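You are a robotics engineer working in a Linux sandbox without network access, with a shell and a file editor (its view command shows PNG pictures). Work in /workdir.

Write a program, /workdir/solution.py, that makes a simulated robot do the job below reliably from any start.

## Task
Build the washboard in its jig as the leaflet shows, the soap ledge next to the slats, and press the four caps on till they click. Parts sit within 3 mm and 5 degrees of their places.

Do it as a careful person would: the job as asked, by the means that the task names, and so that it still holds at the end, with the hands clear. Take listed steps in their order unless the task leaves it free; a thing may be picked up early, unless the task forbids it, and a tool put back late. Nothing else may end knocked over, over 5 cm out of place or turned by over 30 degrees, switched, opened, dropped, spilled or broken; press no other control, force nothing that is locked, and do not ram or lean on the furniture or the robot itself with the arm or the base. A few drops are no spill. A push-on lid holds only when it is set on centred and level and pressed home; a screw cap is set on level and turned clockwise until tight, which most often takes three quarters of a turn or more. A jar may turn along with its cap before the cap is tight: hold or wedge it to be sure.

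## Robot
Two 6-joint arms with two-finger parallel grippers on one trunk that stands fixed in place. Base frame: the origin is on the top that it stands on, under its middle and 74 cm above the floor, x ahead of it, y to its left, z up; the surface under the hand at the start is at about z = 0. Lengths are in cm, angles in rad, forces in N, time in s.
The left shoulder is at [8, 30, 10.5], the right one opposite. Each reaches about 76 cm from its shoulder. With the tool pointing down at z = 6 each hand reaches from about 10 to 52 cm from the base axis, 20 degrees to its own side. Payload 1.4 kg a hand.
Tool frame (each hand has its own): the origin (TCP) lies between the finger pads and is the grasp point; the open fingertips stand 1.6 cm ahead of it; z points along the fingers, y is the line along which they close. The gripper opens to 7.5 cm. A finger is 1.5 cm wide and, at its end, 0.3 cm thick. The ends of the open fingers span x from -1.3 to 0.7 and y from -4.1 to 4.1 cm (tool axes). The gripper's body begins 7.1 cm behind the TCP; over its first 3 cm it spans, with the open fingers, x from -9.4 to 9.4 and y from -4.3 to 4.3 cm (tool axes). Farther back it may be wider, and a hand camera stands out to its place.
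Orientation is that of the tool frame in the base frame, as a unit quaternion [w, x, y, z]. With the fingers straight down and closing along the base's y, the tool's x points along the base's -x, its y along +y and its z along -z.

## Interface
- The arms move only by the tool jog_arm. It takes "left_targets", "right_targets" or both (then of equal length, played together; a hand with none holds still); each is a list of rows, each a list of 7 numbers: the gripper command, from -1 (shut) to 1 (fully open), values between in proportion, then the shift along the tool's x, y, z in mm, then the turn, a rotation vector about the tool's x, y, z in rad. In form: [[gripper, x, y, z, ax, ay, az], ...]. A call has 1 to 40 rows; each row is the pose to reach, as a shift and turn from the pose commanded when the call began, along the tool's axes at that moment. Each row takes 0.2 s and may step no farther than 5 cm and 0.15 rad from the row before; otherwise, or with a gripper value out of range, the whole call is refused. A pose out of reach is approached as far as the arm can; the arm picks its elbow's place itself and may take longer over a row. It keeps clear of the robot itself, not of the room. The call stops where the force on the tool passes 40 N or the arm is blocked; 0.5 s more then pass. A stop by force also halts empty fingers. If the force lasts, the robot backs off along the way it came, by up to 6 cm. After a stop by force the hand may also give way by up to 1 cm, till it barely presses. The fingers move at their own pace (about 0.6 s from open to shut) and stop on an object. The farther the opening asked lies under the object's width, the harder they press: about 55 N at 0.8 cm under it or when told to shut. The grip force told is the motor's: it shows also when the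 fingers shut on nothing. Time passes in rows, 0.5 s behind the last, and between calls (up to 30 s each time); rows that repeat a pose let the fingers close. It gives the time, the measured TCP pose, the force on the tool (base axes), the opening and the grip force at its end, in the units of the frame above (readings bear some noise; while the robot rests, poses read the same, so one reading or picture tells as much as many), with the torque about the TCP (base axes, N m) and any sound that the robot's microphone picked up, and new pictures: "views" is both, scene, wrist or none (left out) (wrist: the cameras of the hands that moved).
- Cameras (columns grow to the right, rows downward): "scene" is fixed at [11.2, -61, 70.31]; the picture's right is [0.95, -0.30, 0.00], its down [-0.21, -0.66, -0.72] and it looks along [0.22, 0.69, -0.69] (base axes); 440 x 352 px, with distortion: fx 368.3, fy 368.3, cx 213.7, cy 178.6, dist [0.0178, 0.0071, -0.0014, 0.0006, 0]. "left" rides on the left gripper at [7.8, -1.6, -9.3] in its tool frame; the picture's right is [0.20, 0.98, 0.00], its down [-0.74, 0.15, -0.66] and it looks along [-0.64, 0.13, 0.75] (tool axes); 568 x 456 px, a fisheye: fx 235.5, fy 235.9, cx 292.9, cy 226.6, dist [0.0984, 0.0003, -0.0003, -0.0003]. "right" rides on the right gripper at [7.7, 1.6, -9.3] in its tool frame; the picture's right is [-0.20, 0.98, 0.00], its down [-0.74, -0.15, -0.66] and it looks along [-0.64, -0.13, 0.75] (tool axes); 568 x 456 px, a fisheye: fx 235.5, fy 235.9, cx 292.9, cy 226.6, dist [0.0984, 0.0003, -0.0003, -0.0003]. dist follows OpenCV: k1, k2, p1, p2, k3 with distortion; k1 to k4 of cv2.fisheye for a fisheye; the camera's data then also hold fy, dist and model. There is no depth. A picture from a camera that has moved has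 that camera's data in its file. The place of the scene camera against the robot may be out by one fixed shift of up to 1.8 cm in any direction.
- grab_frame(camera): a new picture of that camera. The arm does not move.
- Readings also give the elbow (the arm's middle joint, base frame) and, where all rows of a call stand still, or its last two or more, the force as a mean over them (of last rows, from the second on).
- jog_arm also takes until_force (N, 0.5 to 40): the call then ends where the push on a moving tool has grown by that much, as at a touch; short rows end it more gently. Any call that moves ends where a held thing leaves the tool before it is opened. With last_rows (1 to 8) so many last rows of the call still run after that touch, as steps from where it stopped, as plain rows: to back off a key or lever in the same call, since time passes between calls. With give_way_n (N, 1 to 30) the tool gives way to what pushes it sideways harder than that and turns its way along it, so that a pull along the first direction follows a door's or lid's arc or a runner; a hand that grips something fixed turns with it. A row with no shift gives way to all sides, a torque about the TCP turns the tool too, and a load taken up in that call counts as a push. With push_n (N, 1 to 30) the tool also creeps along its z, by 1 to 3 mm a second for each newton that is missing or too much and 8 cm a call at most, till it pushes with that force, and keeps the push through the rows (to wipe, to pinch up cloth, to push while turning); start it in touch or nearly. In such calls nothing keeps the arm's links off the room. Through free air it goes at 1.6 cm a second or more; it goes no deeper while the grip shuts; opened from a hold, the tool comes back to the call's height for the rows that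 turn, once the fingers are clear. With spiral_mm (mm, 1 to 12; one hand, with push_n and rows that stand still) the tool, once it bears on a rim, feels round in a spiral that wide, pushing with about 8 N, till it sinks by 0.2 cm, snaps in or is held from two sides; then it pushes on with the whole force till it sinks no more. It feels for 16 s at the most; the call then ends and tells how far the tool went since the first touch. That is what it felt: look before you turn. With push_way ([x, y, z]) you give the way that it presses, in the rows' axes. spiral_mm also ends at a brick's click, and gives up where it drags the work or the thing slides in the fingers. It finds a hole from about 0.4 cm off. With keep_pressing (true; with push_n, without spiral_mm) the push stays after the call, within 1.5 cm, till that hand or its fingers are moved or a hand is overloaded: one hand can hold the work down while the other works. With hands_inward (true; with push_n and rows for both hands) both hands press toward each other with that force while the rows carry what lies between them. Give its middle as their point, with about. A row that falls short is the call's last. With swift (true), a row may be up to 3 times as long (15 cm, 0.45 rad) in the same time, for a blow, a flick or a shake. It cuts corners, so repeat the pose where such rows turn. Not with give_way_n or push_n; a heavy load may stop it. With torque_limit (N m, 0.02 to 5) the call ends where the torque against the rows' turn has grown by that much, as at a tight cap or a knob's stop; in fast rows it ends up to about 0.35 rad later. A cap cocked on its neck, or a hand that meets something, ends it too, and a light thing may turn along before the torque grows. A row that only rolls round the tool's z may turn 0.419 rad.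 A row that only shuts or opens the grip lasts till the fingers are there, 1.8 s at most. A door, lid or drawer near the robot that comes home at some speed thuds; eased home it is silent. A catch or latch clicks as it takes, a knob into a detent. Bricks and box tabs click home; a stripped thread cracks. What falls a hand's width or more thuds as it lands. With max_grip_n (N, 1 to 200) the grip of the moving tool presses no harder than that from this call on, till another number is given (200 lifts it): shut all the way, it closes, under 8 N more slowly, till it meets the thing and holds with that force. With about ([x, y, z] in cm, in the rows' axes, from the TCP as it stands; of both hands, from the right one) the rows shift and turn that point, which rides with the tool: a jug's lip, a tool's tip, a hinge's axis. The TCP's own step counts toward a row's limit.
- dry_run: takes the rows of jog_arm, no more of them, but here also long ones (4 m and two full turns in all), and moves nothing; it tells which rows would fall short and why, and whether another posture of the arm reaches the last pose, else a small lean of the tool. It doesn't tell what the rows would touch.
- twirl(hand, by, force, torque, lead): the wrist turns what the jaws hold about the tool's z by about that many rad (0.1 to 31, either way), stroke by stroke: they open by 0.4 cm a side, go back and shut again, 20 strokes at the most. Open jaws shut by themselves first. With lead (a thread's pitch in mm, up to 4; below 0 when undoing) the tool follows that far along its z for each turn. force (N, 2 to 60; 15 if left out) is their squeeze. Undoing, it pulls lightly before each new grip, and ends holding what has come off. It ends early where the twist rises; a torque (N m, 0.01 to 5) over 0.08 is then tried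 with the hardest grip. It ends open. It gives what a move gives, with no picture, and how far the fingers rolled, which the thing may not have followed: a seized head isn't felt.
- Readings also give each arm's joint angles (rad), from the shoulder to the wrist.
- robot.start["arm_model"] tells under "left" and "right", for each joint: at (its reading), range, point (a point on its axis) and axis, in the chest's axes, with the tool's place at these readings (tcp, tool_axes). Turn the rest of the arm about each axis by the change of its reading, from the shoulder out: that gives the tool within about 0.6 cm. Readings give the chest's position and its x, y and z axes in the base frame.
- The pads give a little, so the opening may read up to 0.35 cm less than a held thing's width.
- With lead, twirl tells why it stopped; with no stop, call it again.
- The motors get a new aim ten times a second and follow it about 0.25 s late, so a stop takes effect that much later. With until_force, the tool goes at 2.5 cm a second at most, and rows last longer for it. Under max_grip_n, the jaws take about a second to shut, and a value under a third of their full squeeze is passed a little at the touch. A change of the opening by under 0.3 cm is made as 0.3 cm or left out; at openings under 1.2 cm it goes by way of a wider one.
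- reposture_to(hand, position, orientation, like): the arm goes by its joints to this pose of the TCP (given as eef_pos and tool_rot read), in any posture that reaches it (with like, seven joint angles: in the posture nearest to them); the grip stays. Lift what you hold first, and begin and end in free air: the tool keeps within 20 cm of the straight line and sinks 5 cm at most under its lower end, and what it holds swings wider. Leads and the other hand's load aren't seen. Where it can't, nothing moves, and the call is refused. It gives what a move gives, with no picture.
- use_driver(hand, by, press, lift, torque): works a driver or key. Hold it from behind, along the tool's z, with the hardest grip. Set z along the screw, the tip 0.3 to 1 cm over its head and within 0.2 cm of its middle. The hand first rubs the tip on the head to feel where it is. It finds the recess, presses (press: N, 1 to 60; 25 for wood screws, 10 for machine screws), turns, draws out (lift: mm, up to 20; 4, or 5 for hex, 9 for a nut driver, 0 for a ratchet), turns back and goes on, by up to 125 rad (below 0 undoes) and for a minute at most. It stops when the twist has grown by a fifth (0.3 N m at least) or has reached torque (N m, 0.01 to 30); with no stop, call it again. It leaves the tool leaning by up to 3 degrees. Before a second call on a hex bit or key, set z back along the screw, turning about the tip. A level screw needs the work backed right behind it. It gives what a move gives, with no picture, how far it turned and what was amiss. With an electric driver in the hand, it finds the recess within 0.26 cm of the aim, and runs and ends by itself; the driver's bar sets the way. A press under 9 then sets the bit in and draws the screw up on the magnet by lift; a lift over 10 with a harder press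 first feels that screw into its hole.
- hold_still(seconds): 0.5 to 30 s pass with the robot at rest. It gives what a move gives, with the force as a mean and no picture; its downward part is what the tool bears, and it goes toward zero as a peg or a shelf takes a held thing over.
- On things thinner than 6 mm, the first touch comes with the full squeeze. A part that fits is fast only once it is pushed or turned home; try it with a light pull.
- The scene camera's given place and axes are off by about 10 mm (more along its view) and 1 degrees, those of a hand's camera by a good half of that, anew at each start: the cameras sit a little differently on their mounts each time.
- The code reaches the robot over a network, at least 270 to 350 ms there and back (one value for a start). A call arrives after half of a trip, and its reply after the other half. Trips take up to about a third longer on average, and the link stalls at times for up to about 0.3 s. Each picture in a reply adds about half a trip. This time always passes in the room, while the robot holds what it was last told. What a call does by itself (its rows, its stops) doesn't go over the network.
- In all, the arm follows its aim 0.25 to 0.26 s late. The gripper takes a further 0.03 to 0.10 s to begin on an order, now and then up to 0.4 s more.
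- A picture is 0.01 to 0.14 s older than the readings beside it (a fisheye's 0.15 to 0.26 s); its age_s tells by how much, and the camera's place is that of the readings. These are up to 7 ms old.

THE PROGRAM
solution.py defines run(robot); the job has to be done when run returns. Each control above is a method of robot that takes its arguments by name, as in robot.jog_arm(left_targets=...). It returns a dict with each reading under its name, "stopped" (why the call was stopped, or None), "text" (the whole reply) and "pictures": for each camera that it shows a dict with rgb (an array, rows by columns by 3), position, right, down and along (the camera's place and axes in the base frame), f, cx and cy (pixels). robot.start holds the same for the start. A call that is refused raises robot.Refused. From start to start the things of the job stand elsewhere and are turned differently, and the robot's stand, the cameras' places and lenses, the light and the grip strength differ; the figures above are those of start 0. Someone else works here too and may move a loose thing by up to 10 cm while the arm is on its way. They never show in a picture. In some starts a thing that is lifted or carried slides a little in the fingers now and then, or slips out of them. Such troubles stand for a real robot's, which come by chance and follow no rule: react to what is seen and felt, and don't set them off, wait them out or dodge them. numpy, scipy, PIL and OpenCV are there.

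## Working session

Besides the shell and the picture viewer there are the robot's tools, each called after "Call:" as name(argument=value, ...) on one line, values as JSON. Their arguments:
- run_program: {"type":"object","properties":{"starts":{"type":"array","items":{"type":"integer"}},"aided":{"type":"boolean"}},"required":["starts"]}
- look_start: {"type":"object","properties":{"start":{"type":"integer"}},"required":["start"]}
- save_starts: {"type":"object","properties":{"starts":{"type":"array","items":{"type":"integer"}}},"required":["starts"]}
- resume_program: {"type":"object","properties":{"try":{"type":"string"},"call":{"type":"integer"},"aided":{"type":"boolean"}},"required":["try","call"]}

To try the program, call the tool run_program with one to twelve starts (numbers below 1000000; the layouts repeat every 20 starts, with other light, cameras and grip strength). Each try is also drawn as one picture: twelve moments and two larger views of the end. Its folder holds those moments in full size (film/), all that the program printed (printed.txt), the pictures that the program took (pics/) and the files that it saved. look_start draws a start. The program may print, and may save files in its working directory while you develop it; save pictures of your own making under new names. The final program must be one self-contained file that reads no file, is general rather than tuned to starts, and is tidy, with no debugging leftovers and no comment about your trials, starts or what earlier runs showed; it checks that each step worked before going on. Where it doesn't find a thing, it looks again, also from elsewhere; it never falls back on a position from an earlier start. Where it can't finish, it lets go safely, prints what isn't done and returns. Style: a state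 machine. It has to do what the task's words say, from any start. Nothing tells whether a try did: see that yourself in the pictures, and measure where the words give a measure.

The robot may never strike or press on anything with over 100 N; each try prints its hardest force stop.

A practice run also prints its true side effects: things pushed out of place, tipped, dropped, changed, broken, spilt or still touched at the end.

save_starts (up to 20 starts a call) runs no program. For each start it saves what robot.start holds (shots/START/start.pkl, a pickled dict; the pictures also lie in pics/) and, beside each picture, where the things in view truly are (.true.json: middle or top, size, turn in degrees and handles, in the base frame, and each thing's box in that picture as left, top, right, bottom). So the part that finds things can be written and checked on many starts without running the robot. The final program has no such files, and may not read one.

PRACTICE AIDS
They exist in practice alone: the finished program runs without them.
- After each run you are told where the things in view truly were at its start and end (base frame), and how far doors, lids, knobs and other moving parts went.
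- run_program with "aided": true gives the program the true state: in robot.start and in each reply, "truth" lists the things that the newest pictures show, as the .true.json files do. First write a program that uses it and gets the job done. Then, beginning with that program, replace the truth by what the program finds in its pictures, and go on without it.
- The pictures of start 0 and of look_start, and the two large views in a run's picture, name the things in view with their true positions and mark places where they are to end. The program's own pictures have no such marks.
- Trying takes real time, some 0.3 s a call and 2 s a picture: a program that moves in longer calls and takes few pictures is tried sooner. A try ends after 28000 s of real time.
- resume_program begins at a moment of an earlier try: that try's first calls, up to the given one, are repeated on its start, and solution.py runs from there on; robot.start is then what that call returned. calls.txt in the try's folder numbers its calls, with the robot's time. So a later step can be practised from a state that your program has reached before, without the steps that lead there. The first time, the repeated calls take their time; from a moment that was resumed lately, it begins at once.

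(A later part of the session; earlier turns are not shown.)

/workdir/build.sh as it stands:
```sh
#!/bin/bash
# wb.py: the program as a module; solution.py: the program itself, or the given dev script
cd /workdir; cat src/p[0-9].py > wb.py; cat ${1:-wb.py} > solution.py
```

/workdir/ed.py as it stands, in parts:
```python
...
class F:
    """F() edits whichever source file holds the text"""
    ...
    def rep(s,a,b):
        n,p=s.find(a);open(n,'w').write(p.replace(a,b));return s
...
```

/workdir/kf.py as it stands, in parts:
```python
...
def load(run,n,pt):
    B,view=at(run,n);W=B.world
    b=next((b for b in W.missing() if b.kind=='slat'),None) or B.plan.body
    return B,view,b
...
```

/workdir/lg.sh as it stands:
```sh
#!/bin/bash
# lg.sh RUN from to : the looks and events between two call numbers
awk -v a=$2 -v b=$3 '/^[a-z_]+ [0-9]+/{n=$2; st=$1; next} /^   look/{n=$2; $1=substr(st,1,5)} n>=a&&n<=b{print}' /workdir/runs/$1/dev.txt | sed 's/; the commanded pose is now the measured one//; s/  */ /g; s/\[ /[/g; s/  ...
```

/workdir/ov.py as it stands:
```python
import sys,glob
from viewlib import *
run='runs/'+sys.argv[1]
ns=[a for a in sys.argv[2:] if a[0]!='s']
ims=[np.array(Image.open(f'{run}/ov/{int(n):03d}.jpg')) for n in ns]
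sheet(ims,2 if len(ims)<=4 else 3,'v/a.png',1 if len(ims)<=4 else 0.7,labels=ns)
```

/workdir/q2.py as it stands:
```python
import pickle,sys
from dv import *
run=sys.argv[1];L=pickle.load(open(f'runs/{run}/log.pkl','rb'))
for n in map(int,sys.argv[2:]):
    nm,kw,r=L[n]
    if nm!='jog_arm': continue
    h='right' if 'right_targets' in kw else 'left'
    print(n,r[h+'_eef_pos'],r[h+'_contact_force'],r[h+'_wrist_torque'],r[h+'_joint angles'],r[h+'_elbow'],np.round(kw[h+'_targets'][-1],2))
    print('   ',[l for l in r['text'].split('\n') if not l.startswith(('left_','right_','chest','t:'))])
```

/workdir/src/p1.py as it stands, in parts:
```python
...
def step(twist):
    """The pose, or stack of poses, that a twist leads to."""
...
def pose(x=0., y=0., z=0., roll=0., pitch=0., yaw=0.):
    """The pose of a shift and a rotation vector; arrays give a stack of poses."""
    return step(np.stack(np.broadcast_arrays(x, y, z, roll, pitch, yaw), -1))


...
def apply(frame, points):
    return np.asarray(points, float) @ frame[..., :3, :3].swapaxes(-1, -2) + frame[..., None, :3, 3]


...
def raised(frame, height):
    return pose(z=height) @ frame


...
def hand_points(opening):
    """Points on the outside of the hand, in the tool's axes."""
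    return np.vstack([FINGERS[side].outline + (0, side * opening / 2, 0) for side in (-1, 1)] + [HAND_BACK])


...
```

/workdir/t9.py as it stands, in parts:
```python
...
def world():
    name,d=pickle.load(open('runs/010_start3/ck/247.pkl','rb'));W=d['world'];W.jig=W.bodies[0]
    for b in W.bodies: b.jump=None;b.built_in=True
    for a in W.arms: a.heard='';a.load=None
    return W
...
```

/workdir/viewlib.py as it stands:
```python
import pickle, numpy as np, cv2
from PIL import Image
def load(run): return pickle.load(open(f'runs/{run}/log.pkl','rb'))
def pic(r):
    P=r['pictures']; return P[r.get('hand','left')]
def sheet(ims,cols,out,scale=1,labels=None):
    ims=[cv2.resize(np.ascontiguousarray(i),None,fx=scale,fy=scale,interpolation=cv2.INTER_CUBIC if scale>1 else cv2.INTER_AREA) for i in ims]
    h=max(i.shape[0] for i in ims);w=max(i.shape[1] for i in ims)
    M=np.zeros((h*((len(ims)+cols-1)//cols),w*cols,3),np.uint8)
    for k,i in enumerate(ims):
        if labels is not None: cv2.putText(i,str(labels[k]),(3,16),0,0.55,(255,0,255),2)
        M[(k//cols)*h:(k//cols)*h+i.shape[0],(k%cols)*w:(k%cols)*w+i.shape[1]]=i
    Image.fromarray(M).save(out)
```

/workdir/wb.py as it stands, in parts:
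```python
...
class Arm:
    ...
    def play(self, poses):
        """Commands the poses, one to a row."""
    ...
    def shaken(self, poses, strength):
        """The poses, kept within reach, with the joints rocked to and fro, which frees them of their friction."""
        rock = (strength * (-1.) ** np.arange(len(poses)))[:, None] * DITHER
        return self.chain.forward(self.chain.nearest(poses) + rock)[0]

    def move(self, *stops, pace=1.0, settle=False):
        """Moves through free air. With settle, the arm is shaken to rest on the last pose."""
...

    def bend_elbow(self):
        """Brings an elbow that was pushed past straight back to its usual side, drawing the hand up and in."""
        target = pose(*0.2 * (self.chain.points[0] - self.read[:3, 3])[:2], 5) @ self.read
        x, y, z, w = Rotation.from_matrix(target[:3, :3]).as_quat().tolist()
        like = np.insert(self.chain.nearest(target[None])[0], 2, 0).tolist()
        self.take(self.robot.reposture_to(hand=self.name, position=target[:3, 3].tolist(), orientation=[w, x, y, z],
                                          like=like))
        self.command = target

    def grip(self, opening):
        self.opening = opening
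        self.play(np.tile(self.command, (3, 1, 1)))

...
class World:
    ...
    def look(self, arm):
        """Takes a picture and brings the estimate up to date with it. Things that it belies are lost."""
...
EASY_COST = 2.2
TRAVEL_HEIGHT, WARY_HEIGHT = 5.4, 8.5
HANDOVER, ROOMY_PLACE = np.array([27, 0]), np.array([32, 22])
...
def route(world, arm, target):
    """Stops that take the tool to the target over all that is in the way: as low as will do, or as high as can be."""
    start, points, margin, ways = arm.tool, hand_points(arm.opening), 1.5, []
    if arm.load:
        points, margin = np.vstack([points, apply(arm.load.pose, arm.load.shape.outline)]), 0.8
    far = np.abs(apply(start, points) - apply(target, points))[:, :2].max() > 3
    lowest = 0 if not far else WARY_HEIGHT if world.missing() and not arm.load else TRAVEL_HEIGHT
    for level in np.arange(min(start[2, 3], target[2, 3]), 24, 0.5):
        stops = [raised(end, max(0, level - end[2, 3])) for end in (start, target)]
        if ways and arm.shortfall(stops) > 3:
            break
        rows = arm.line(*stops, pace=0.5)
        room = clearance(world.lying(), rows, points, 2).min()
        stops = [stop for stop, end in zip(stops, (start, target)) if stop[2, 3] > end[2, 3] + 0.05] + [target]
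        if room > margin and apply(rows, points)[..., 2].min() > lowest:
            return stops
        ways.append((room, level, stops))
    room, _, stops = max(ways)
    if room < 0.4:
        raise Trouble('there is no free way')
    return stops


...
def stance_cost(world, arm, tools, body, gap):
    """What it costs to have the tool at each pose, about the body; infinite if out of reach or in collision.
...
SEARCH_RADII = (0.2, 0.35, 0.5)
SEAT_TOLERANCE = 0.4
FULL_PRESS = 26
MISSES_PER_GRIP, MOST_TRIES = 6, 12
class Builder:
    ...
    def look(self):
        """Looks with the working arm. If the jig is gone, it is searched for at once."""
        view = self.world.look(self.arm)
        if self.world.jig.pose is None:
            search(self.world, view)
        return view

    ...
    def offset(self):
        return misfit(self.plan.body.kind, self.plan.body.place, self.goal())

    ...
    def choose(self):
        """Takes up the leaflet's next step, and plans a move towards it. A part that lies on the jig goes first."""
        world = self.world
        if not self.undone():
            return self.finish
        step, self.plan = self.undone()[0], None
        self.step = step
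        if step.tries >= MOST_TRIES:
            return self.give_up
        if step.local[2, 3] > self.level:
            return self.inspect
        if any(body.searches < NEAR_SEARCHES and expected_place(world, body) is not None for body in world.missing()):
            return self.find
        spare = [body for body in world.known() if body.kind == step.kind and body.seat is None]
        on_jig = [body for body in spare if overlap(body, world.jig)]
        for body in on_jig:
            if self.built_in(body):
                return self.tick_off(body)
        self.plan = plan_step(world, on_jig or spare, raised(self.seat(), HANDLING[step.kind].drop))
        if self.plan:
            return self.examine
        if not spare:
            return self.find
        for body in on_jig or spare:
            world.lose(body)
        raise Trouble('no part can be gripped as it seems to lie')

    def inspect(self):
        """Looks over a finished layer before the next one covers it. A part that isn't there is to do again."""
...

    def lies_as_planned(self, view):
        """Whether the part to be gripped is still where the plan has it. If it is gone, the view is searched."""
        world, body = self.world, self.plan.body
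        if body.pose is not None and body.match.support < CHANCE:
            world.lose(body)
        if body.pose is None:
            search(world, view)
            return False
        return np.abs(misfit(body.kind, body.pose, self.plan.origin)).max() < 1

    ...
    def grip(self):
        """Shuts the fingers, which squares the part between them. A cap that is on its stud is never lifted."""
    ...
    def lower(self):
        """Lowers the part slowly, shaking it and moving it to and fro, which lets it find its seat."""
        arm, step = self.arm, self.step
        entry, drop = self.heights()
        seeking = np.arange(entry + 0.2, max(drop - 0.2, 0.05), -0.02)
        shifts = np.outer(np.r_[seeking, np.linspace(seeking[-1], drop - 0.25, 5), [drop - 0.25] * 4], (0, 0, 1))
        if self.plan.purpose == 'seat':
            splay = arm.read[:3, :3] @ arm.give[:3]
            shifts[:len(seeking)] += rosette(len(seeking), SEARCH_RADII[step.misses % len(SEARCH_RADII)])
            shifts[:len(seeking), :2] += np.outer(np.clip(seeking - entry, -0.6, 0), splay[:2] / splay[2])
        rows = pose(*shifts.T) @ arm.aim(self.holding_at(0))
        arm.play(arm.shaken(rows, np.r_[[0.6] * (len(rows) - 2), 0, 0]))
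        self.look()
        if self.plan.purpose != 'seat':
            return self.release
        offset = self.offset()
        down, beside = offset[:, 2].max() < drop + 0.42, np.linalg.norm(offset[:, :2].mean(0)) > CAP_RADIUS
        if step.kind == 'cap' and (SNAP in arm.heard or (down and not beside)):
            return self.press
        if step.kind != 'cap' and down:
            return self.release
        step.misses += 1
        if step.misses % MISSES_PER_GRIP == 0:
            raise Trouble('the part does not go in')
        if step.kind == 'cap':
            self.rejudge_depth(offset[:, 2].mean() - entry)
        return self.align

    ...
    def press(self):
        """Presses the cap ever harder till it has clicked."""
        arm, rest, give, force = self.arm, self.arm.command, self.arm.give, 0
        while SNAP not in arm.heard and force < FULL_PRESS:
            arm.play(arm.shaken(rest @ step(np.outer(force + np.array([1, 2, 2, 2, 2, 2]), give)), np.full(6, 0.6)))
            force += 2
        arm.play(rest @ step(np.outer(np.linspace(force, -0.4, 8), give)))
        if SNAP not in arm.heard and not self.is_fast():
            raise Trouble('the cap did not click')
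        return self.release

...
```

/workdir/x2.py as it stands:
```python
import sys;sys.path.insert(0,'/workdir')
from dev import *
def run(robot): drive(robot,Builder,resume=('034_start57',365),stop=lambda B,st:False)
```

View /workdir/v/a.png

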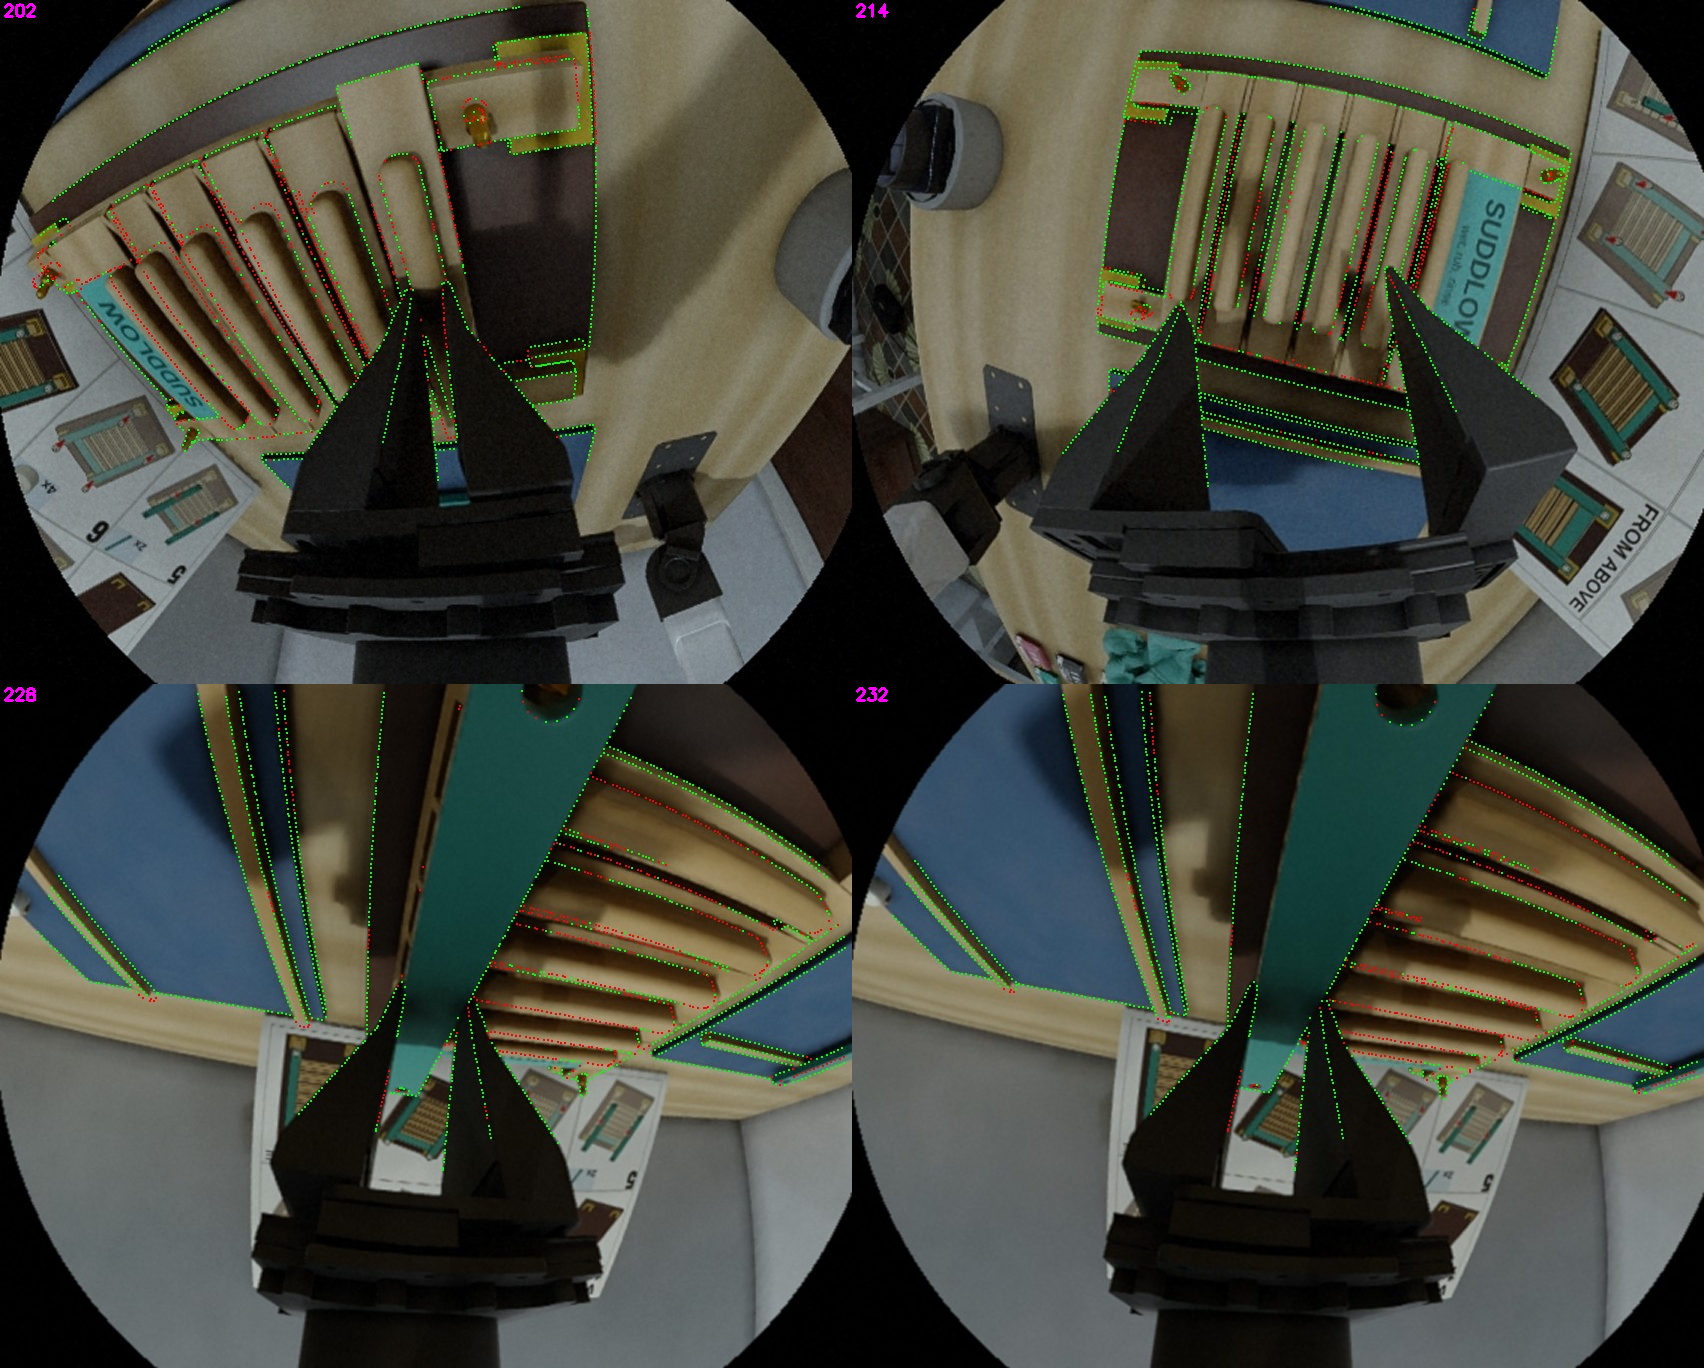

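```bash
cd /workdir; python ov.py 039_start56 182 191 204 211; sed -n '196,208p' runs/039_start56/calls.txt | cut -c1-200; python q2.py 039_start56 198 199 201 203 205 206
```

```text
196 598.3 s jog_arm
197 598.6 s grab_frame
198 600.9 s jog_arm
199 603.0 s jog_arm
200 603.3 s grab_frame
201 611.8 s jog_arm
202 612.1 s grab_frame
203 617.4 s jog_arm
204 617.7 s grab_frame
205 627.7 s jog_arm
206 631.9 s jog_arm
207 632.2 s grab_frame
208 634.9 s jog_arm
198 [20.74, -26.54, 3.97] [0.1, -0.1, 0.2] [0.06, -0.04, 0.04] [0.447, -0.342, 0.0, 2.447, 1.052, 1.534, -1.07] [-0.2, -33.0, 35.41] [-1. -0.  0.  0.  0.  0. -0.]
    ["right joints allow a turn about the tool's z of: [0.698, -0.873]"]
199 [20.64, -26.62, 5.31] [-0.4, 0.9, -2.2] [-0.02, -0.02, -0.02] [0.445, -0.36, 0.0, 2.402, 1.121, 1.534, -1.072] [-0.61, -33.11, 35.2] [ -1.    -0.52   0.42 -15.17  -0.    -0.     0.  ]
    ["right joints allow a turn about the tool's z of: [1.047, -0.873]"]
201 [25.43, -3.69, 7.42] [2.1, 1.3, -0.1] [-0.01, -0.01, 0.01] [0.986, 0.374, 0.0, 1.581, 1.194, 1.536, -0.534] [12.41, -20.3, 35.12] [  -1.   -231.06  -32.62  -15.57   -0.      0.01   -0.  ]
    ["right joints allow a turn about the tool's z of: [2.618, -1.571]"]
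203 [25.4, -3.09, 7.1] [-5.2, -6.5, -2.6] [0.03, -0.08, -0.09] [1.005, 0.442, 0.0, 1.506, 1.248, 1.56, -0.508] [13.09, -18.8, 34.4] [-1.   -6.78  0.84  2.25 -0.    0.06  0.01]
    ["right joints allow a turn about the tool's z of: [2.618, -1.571]"]
205 [25.49, -2.94, 6.56] [-5.2, -5.4, -2.4] [-0.09, -0.12, -0.09] [1.007, 0.456, 0.0, 1.51, 1.236, 1.56, -0.511] [13.31, -18.5, 34.2] [-1.   -4.76 -3.39  5.16  0.   -0.02 -0.01]
    ["right joints allow a turn about the tool's z of: [2.618, -1.571]"]
206 [25.33, -2.9, 6.51] [-3.3, -3.6, 1.4] [-0.16, -0.01, 0.09] [1.014, 0.442, 0.0, 1.529, 1.216, 1.567, -0.504] [12.99, -18.7, 34.4] [-1.    4.42  3.35  8.48 -0.01  0.02  0.  ]
    ["right joints allow a turn about the tool's z of: [2.618, -1.571]"]
```

View /workdir/v/a.png

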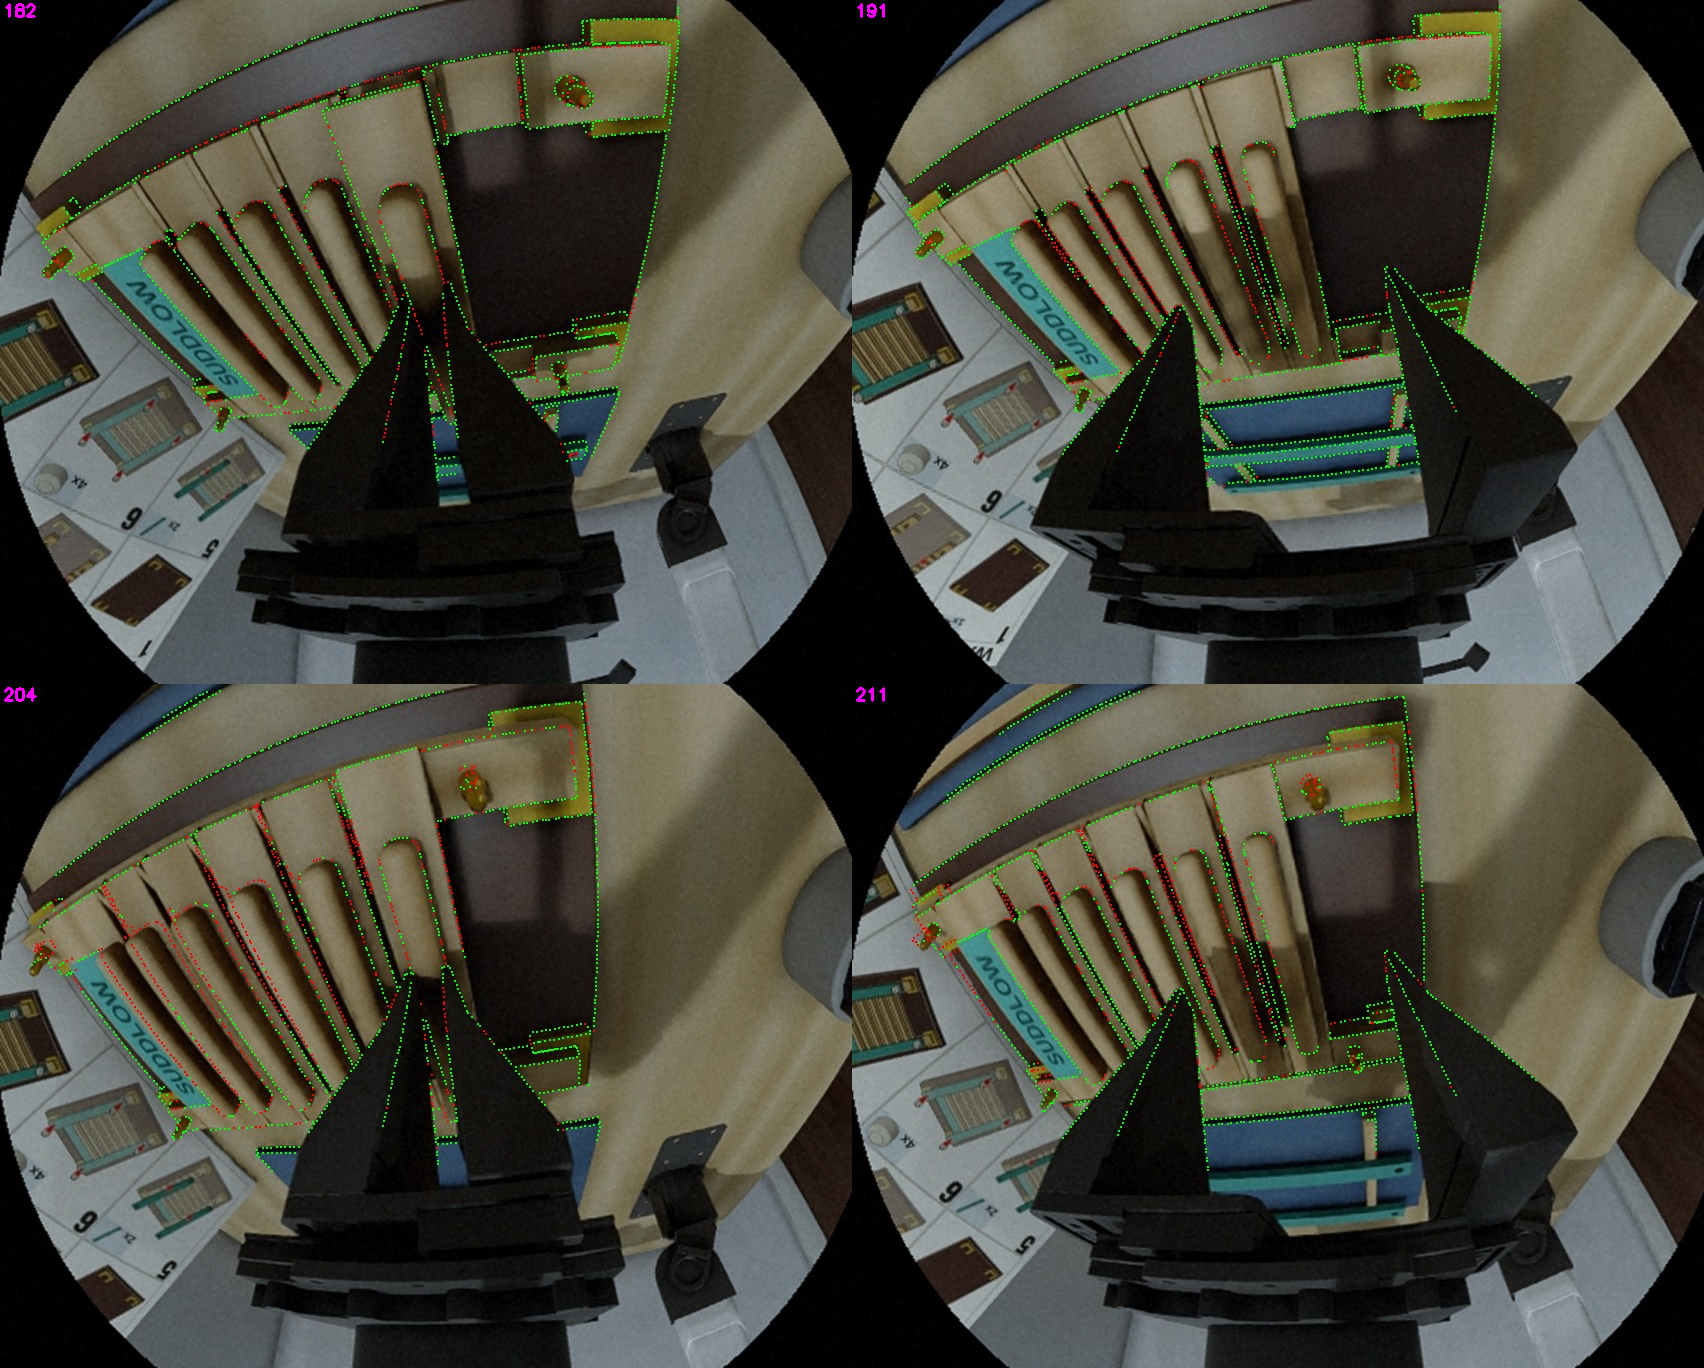

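```bash
cd /workdir; cat > q8.py <<'E'
import glob,re,numpy as np
L={'stile':(14,),'slat':(8.5,),'name':(8.5,),'strip':(12.8,),'cap':(0.9,)}
out=[]
for f in sorted(glob.glob('runs/03[0-9]_*/dev.txt')+glob.glob('runs/02[5-9]_*/dev.txt')):
    st='';prev=None;k=0
    for l in open(f):
        m=re.match(r'([a-z_]+) (\d+)',l)
        if m: st=m.group(1)
        if l.startswith('=='): prev=None;k=0;name=l.split()
        m=re.match(r'   look (\d+) (.) (\w+).* G \[([^\]]*)\]',l)
        if m:
            g=np.array(m.group(4).split(),float);k+=1
            if prev is None: prev=np.zeros(6)
            d=g-prev;prev=g
            h=L[m.group(3)][0]
            sag=-d[2]+abs(d[4])/57*h
            if st in('carry','align') and sag>0.45: out.append((sag,f.split('/')[1],m.group(1),st,k,m.group(3),d.round(2)))
for o in sorted(out,key=lambda o:-o[0])[:70]: print('%.2f'%o[0],*o[1:])
print(len(out))
E
python q8.py
```

```text
2.18 031_start20 50 carry 2 stile [-0.11 -0.05 -0.65 -0.07  6.23 -0.51]
1.90 034_start47 36 carry 2 stile [-0.09  0.01 -0.63 -0.03  5.16  0.02]
1.44 028_start5 58 align 3 stile [-0.14 -0.01 -0.03 -0.03 -5.75  0.08]
1.23 029_start18 322 carry 2 strip [-0.07  0.09 -0.6   0.19  2.8   0.33]
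1.20 038_start59 33 carry 1 stile [-0.2   0.02 -1.09 -0.05 -0.44  0.28]
1.16 039_start56 202 carry 2 slat [ 0.47 -0.02 -0.69 -0.02  3.17  0.2 ]
1.09 034_start64 97 align 4 name [ 0.08 -0.01 -0.57 -0.03 -3.48  0.4 ]
1.06 039_start56 27 carry 2 stile [-0.05 -0.   -0.62  0.03  1.8  -0.12]
1.03 039_start56 29 align 3 stile [-0.05  0.   -0.33  0.03  2.87  0.  ]
1.00 034_start46 83 carry 2 name [ 0.1  -0.02 -0.5  -0.22 -3.36 -0.11]
0.99 034_start48 33 carry 2 stile [-0.06 -0.01 -0.33 -0.02  2.68 -0.06]
0.91 034_start49 54 carry 2 stile [-0.04  0.   -0.27  0.07  2.61  0.02]
0.91 033_start45 37 align 3 stile [-0.05  0.01 -0.29  0.01  2.51  0.13]
0.89 034_start49 30 carry 2 stile [-0.04 -0.01 -0.31  0.08  2.38 -0.08]
0.87 034_start52 58 carry 2 stile [-0.05  0.01 -0.26 -0.02  2.47  0.24]
0.84 034_start47 59 carry 2 stile [-0.05 -0.01 -0.27 -0.07  2.31 -0.01]
0.81 029_start13 148 carry 1 slat [ 0.01 -0.02 -0.6  -0.15  1.4   0.05]
0.73 039_start52 36 carry 2 stile [-0.02 -0.02 -0.46 -0.1   1.11 -0.29]
0.73 033_start36 121 carry 2 name [ 0.07  0.   -0.34  0.03 -2.59  0.  ]
0.67 039_start62 59 carry 2 stile [ 0.02 -0.01 -0.2   0.05 -1.92  0.1 ]
0.65 033_start40 268 carry 2 strip [ 0.13  0.01 -0.3   0.43  1.57 -0.54]
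0.61 038_start59 127 align 4 name [ 0.07 -0.02 -0.3   0.01 -2.11  0.11]
0.59 029_start9 83 carry 2 name [ 0.05  0.   -0.25  0.04 -2.26  0.18]
0.57 032_start28 78 carry 2 name [-0.01 -0.02 -0.39 -0.1  -1.21  0.32]
0.54 028_start5 287 align 7 strip [ 0.37 -0.04  0.08 -0.03 -2.75 -0.29]
0.53 034_start52 130 align 22 name [ 0.08  0.01 -0.52 -0.08 -0.09 -0.03]
0.46 033_start34 245 carry 1 strip [ 0.14  0.02 -0.23  0.1  -1.02 -0.06]
0.46 032_start26 307 align 3 strip [-0.16  0.   -0.17 -0.06 -1.27  0.03]
28
```

```bash
cd /workdir; cp -r src src_v6; cat ed.py rs.sh; python - <<'E'
from ed import F
import inspect; print(inspect.getsource(F))
E
```

```text
import glob
class F:
    """F() edits whichever source file holds the text"""
    def __init__(s,n=None): s.names=[n if '.' in n else f'src/{n}.py'] if n and not n.startswith('p') else sorted(glob.glob('src/p[0-9].py'))
    def find(s,a):
        hits=[(n,open(n).read()) for n in s.names];hits=[(n,p) for n,p in hits if a in p]
        assert sum(p.count(a) for n,p in hits)==1,([p.count(a) for n,p in hits],a)
        return hits[0]
    def rep(s,a,b):
        n,p=s.find(a);open(n,'w').write(p.replace(a,b));return s
    def span(s,a,b,new):
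        n,p=s.find(a);i=p.index(a);j=p.index(b,i+1);open(n,'w').write(p[:i]+new+p[j:]);return s
#!/bin/bash
# rs.sh RUN CALL [stop expression in B, st]
cd /workdir; cat > x2.py <<EOF
import sys;sys.path.insert(0,'/workdir')
from dev import *
def run(robot): drive(robot,Builder,resume=('$1',$2),stop=lambda B,st:${3:-False})
EOF
./build.sh x2.py; ls runs/$1/ck/$2.pkl
class F:
    """F() edits whichever source file holds the text"""
    def __init__(s,n=None): s.names=[n if '.' in n else f'src/{n}.py'] if n and not n.startswith('p') else sorted(glob.glob('src/p[0-9].py'))
    def find(s,a):
        hits=[(n,open(n).read()) for n in s.names];hits=[(n,p) for n,p in hits if a in p]
        assert sum(p.count(a) for n,p in hits)==1,([p.count(a) for n,p in hits],a)
        return hits[0]
    def rep(s,a,b):
        n,p=s.find(a);open(n,'w').write(p.replace(a,b));return s
    def span(s,a,b,new):
        n,p=s.find(a);i=p.index(a);j=p.index(b,i+1);open(n,'w').write(p[:i]+new+p[j:]);return s
```

```bash
cd /workdir; python - <<'E'
from ed import F
f=F()
f.rep('''    start, points, margin, ways = arm.tool, hand_points(arm.opening), 1.5, []
    if arm.load:
        points, margin = np.vstack([points, apply(arm.load.pose, arm.load.shape.outline)]), 0.8
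''','''    start, points, ways = arm.tool, hand_points(arm.opening), []
    if arm.load:
        points = np.vstack([points, apply(arm.load.pose, arm.load.shape.outline)])
''')
f.rep('''    """Stops that take the tool to the target over all that is in the way: as low as will do, or as high as can be."""
''','''    """Stops that take the tool to the target over all that is in the way: as low as will do, or as high as can be.

    The margin allows for a load that slides down in the fingers.
    """
''')
f.rep("if room > margin and apply","if room > TRAVEL_MARGIN and apply")
f.rep("TRAVEL_HEIGHT, WARY_HEIGHT = 5.4, 8.5","TRAVEL_MARGIN, TRAVEL_HEIGHT, WARY_HEIGHT = 1.8, 5.4, 8.5")
f.rep('''            return self.inspect
        if any(''','''            return self.inspect
        if step.misses >= MISSES_PER_GRIP and step.kind in ('slat', 'strip'):
            return self.tamp
        if any(''')
f.rep('''    def lies_as_planned(self, view):''','''    def tamp(self):
        """Presses on the name board with shut fingers, which rights a stile that is stuck askew under it."""
        world, self.step.misses = self.world, 0
        board = next(step.body for step in self.steps if step.kind == 'name board')
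        spot = pose(NAME_X + 1, 0.6 * np.mean(self.step.contacts, 0)[1], STILE_TOP + FINGER_TIP)
        tools = world.jig.pose @ spot @ pose(yaw=np.arange(8) * np.pi / 4) @ DOWN
        costs = {arm: stance_cost(world, arm, tools, board, TIGHT_GAP) for arm in world.arms}
        self.use(min(costs, key=lambda arm: costs[arm].min()))
        arm, tool = self.arm, tools[costs[self.arm].argmin()]
        arm.grip(0)
        arm.move(*route(world, arm, raised(tool, 2)), settle=True)
        self.look()
        arm.move(tool, pace=0.3)
        arm.push(arm.command, FULL_PRESS * np.sin(np.linspace(0, np.pi, 36)))
        arm.move(raised(tool, 4), pace=0.3)
        return self.survey

    def lies_as_planned(self, view):''')
f.rep('''    def bend_elbow(self):''','''    def push(self, rest, forces):
        """Presses down with each of the forces in turn, shaking. At the command rest the tool just touches."""
        self.play(self.shaken(rest @ step(np.outer(forces, self.give)), np.full(len(forces), 0.6)))

    def bend_elbow(self):''')
f.rep('''        arm, rest, give, force = self.arm, self.arm.command, self.arm.give, 0
        while SNAP not in arm.heard and force < FULL_PRESS:
            arm.play(arm.shaken(rest @ step(np.outer(force + np.array([1, 2, 2, 2, 2, 2]), give)), np.full(6, 0.6)))
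            force += 2
        arm.play(rest @ step(np.outer(np.linspace(force, -0.4, 8), give)))
''','''        arm, rest, force = self.arm, self.arm.command, 0
        while SNAP not in arm.heard and force < FULL_PRESS:
            arm.push(rest, force + np.array([1, 2, 2, 2, 2, 2]))
            force += 2
        arm.play(rest @ step(np.outer(np.linspace(force, -0.4, 8), arm.give)))
''')
f.rep("down, beside = offset[:, 2].max() < drop + 0.42,","down, beside = offset[:, 2].max() < drop + SEAT_TOLERANCE,")
f.rep("SEAT_TOLERANCE = 0.4\n","SEAT_TOLERANCE = 0.42\n")
E
W=150 ./lg.sh 039_start56 264 292; ./rs.sh 039_start56 264 "st=='choose' and B.step.name!='the right strip'"; ls runs/039_start56/ck | sort -n | awk '$1>260 && $1<290' | xargs
```

```text
lower 264 l strip n137 s.67 off [.55 -.35 1.83 -.98 -.17 .07] G [-.11 .01 -.12 .42 9.82 -.09] j76 s.76
 TROUBLE the right strip, lower: the part does not go in
carry 266 l strip n136 s.62 off [.77 -25.52 5.14 -1. -.06 .2] G [-.11 .01 -.12 .42 9.82 -.09] j75 s.79
carry 268 l strip n125 s.73 off [-.21 -.06 1.57 .06 .23 -.04] G [-.11 .01 -.12 .42 9.82 -.09] j166 s.64
align 270 l strip n125 s.73 off [-.05 .09 .62 .13 .06 .18] G [-.11 .01 -.12 .42 9.82 -.09] j171 s.57
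lower 272 l strip n118 s.78 off [.12 -.14 .04 -.12 -.13 .12] G [-.13 -0. -.1 .49 9.99 .02] j171 s.56
check 276 l strip n110 s.81 off [.11 -.13 -.04 -.11 .16 .05] j144 s.67
== the right strip left seat at [35.1 14.9 1.5 -.1 .2 -.8] cost 1.7 grip [-4.6 0. 2. -0. -24. 0.] t 877.6
exami 278 l strip n177 s.80 off [1.82 .1 3.68 .13 .56 .19] j129 s.70
reach 280 l strip n175 s.78 off [1.08 .21 1.84 -.12 .44 -.07] j172 s.66
reach 282 l strip n148 s.79 off [.18 .15 .06 -.07 .29 -.07] j170 s.65
reach 284 l strip n147 s.79 off [.13 .12 .08 .04 .12 .02] j149 s.62
carry 287 l strip n147 s.78 off [.03 24.89 -.7 .66 .3 .39] G [-.07 .01 -.13 .04 -.01 .15] j160 s.65
carry 289 l strip n147 s.72 off [-.34 .24 2.76 .62 .58 -.72] G [-.07 .01 -.13 .04 -.01 .15] j127 s.71
align 291 l strip n147 s.73 off [-.16 -.07 2.16 .08 .07 -.27] G [-.07 .01 -.13 .04 -.01 .15] j121 s.68
runs/039_start56/ck/264.pkl
27.pkl 29.pkl 260.pkl 264.pkl 268.pkl 270.pkl 272.pkl 275.pkl 276.pkl 278.pkl 284.pkl 285.pkl 289.pkl
```

Call:
resume_program(try="039_start56", call=264)

```text
start 56: the program ran to its end; ended at 2303 s after 399 calls; force stops 0; side effects: none; picture: runs/040_start56/film.png
truly, at the start (base frame, cm): notched stile middle [31.9, 27.2, 3.3], turned -92.0 degrees; cover strip middle [32.1, 32.4, 2.1], turned -92.0 degrees; notched stile middle [28.7, 16.7, 3.3], turned 85.0 degrees; cover strip middle [31.7, 22.0, 2.1], turned -92.0 degrees; ribbed slat middle [21.2, -25.0, 2.4], turned -90.0 degrees; ribbed slat middle [25.6, -25.0, 2.4], turned -90.0 degrees; ribbed slat middle [30.0, -25.0, 2.4], turned -90.0 degrees; ribbed slat middle [34.4, -25.0, 2.4], turned -90.0 degrees; ribbed slat middle [38.8, -25.0, 2.4], turned -90.0 degrees; name board middle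 [45.1, -25.0, 2.4], turned -90.0 degrees; stud cap middle [22.8, -37.8, 1.6], turned 90.0 degrees; stud cap middle [27.8, -37.8, 1.6], turned 90.0 degrees; stud cap middle [32.8, -37.8, 1.6], turned 90.0 degrees; stud cap middle [36.5, -37.6, 1.6], turned -18.0 degrees; slat board middle [33.8, -28.0, 0.8], turned -90.0 degrees; stile board middle [31.8, 24.6, 0.8], turned -92.0 degrees
truly, at the end (base frame, cm): notched stile middle [33.5, -9.3, 3.8], turned -90.0 degrees; cover strip middle [34.8, 23.9, 1.3], turned -165.0 degrees; notched stile middle [33.5, 5.4, 3.5], turned -90.0 degrees; cover strip middle [44.3, 40.0, 0.5], turned -90.0 degrees; ribbed slat middle [25.8, -1.8, 3.8], turned -90.0 degrees; ribbed slat middle [28.8, -1.8, 3.8], turned -90.0 degrees; ribbed slat middle [31.8, -1.8, 3.8], turned -90.0 degrees; ribbed slat middle [37.8, -1.8, 3.8], turned -90.0 degrees; ribbed slat middle [34.8, -1.8, 3.8], turned -90.0 degrees; name board middle [42.3, -1.8, 3.8], turned -90.0 degrees; stud cap middle [22.8, -37.8, 1.6], turned 90.0 degrees; stud cap middle [27.8, -37.8, 1.6], turned 90.0 degrees; stud cap middle [32.8, -37.8, 1.6], turned 90.0 degrees; stud cap middle [36.5, -37.6, 1.6], turned -18.0 degrees; slat board middle [33.8, -28.0, 0.8], turned -90.0 degrees; stile board middle [31.8, 24.6, 0.8], turned -92.0 degrees
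```

```bash
cd /workdir; W=150 ./lg.sh 040_start56 264 400 | grep -v "^reach\|^exami\|^align" | head -90; grep -n "tamp" runs/040_start56/dev.txt
```

```text
carry 266 l strip n136 s.65 off [.68 -25.39 4.75 -.8 .22 .05] G [-.11 .01 -.12 .42 9.82 -.09] j75 s.79
carry 268 l strip n125 s.72 off [-.16 -.05 1.59 .03 .29 .03] G [-.11 .01 -.12 .42 9.82 -.09] j167 s.63
lower 272 l strip n116 s.80 off [.08 -.08 -.04 .08 .27 -.03] G [-.14 -0. -.11 .42 10.33 .04] j169 s.55
check 276 l strip n106 s.80 off [.08 -.08 -.04 -0. .3 -.11] j145 s.67
tamp 281 r
== the right strip left seat at [35.1 14.9 1.6 -.1 .2 -1.] cost 1.6 grip [-4.6 0. 2. -0. -24. -0.] t 907.7
carry 295 l strip n146 s.77 off [-.08 24.97 -.64 .96 .34 -.02] G [.01 0. .02 -.04 .07 .04] j158 s.62
carry 297 l strip n146 s.75 off [0. .14 2.95 .27 .35 -.27] G [.01 0. .02 -.04 .07 .04] j121 s.74
lower 303 l strip n144 s.75 off [.12 -.24 1.78 -1. -.01 -.54] G [-.01 0. -.05 -0. 1.07 -.01] j105 s.75
lower 309 l strip n138 s.73 off [.46 -.77 1.33 -1.88 -.17 -.02] G [-.04 0. -.12 .04 2.41 -.01] j105 s.75
lower 315 l strip n141 s.76 off [.29 -.3 1.81 -1.33 -.04 -.32] G [-.06 -0. -.2 .1 3.93 -.1] j102 s.77
lower 323 l strip n141 s.77 off [.31 -.3 1.8 -1.21 .03 -.08] G [-.07 -0. -.29 .13 5.13 -.12] j105 s.75
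lower 329 l strip n136 s.75 off [.34 -.44 1.8 -1.29 .02 -.25] G [-.1 -0. -.37 .24 6.72 -.11] j100 s.74
lower 335 l strip n133 s.76 off [.25 -.37 1.45 -1.21 .16 -.26] G [-.12 -.01 -.46 .29 8.11 -.16] j100 s.75
 TROUBLE the right strip, lower: the part does not go in
carry 337 l strip n130 s.77 off [-8.89 -49.66 6.13 -1.32 .12 0.] G [-.12 -.01 -.46 .29 8.11 -.16] j89 s.80
carry 340 l strip n135 s.83 off [-.08 -.33 1.8 -.56 -0. .25] G [-.12 -.01 -.46 .29 8.11 -.16] j1 s.72
lower 344 l strip n110 s.83 off [.24 .04 .01 .24 -.4 .19] G [-.12 -.01 -.46 .29 8.11 -.16] j0 s.00
check 348 l strip n161 s.78 off [.22 .02 -.09 .01 .09 .25] j3 s.66
tamp 353 r
== the right strip left relay at [32.7 31.5 1.5 .2 .2 -2.6] cost 1.2 grip [-4.1 0. 1.9 0. -8. 0.] t 1176.5
carry 367 l strip n160 s.74 off [11.97 20.85 2.69 .28 .73 -1.03] G [.05 -.01 -.04 -.01 .26 -.21] j111 s.75
carry 369 l strip n165 s.65 off [0. .17 1.6 .38 .3 -.15] G [.05 -.01 -.04 -.01 .26 -.21] j315 s.63
 WEAK slat n122 s.30
lower 373 l strip n163 s.63 off [.07 -.11 -.02 -.06 .03 -.08] G [.05 -.01 -.04 -.01 .26 -.21] j282 s.63
check 377 l strip n172 s.81 off [.07 -.1 -.03 -.11 .23 -.04] j332 s.66
 WEAK stile n67 s.24
 WEAK slat n86 s.15
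== the right strip right seat at [20.1 10.9 -0. -.1 .2 -1.8] cost 1.3 grip [-4.6 0. 2. -0. -24. -0.] t 1233.6
carry 387 r strip n238 s.61 off [-15. 20.63 -2.42 -.98 .97 -1.31] G [.04 .01 -.02 .01 .51 -.5] j239 s.68
 WEAK slat n74 s.28
carry 389 r strip n233 s.59 off [-.19 .08 3.3 .26 .27 -.1] G [.04 .01 -.02 .01 .51 -.5] j27 s.59
lower 397 r strip n244 s.60 off [.24 .14 1.33 .83 .64 .13] G [-.02 .04 -.08 .1 2.38 -.28] j95 s.67
13:tamp 276 
66:tamp 348 
142:tamp 439 
202:tamp 514 
259:tamp 589 
```

```bash
cd /workdir; sed -n '276,292p' runs/040_start56/calls.txt | cut -c1-200; ls runs/040_start56/ov | head -20 | xargs; python - <<'E'
import pickle,numpy as np
L=pickle.load(open('runs/040_start56/log.pkl','rb'))
for i,(n,kw,r) in enumerate(L):
    if 276<=i+264<=288: print(i+264,n,len(kw.get('right_targets',[])),r.get('right_eef_pos'),r.get('right_contact_force'),r.get('right_width'),r.get('heard'))
E
python ov.py 040_start56 281 353 377 389
```

```text
276 877.8 s grab_frame
277 882.2 s jog_arm
278 884.0 s jog_arm
279 888.1 s jog_arm
280 893.5 s jog_arm
281 893.9 s grab_frame
282 897.2 s jog_arm
283 905.2 s jog_arm
284 907.7 s jog_arm
285 912.1 s jog_arm
286 914.9 s jog_arm
287 918.2 s jog_arm
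288 918.6 s grab_frame
289 924.3 s jog_arm
290 924.6 s grab_frame
291 929.7 s jog_arm
292 930.1 s grab_frame
266.jpg 268.jpg 270.jpg 272.jpg 276.jpg 281.jpg 288.jpg 290.jpg 292.jpg 295.jpg 297.jpg 299.jpg 303.jpg 305.jpg 309.jpg 311.jpg 315.jpg 317.jpg 319.jpg 323.jpg
276 grab_frame 0 None None None None
277 jog_arm 0 [26.53, -36.13, 13.94] [0.4, -0.1, -0.1] 7.49 None
278 jog_arm 3 [26.52, -36.14, 13.93] [1.0, 1.0, 0.4] 0.0 None
279 jog_arm 16 [37.33, -16.84, 9.71] [-5.5, -3.3, -2.3] 0.0 None
280 jog_arm 23 [42.98, -6.91, 6.87] [2.5, 1.6, 0.5] 0.0 None
281 grab_frame 0 None None None None
282 jog_arm 7 [43.01, -6.81, 5.48] [2.5, 2.3, 2.6] 0.0 None
283 jog_arm 36 [43.32, -6.77, 5.52] [-3.3, -1.5, -1.8] 0.0 None
284 jog_arm 8 [43.12, -6.94, 9.13] [-2.4, -1.3, -0.9] 0.0 None
285 jog_arm 16 [32.26, -26.29, 12.3] [1.9, 1.4, 1.1] 7.45 None
286 jog_arm 10 [26.5, -36.34, 13.85] [1.9, 0.1, 1.3] 7.45 None
287 jog_arm 0 [26.5, -36.33, 13.86] [-0.1, 0.0, 0.4] 7.45 None
288 grab_frame 0 None None None None
```

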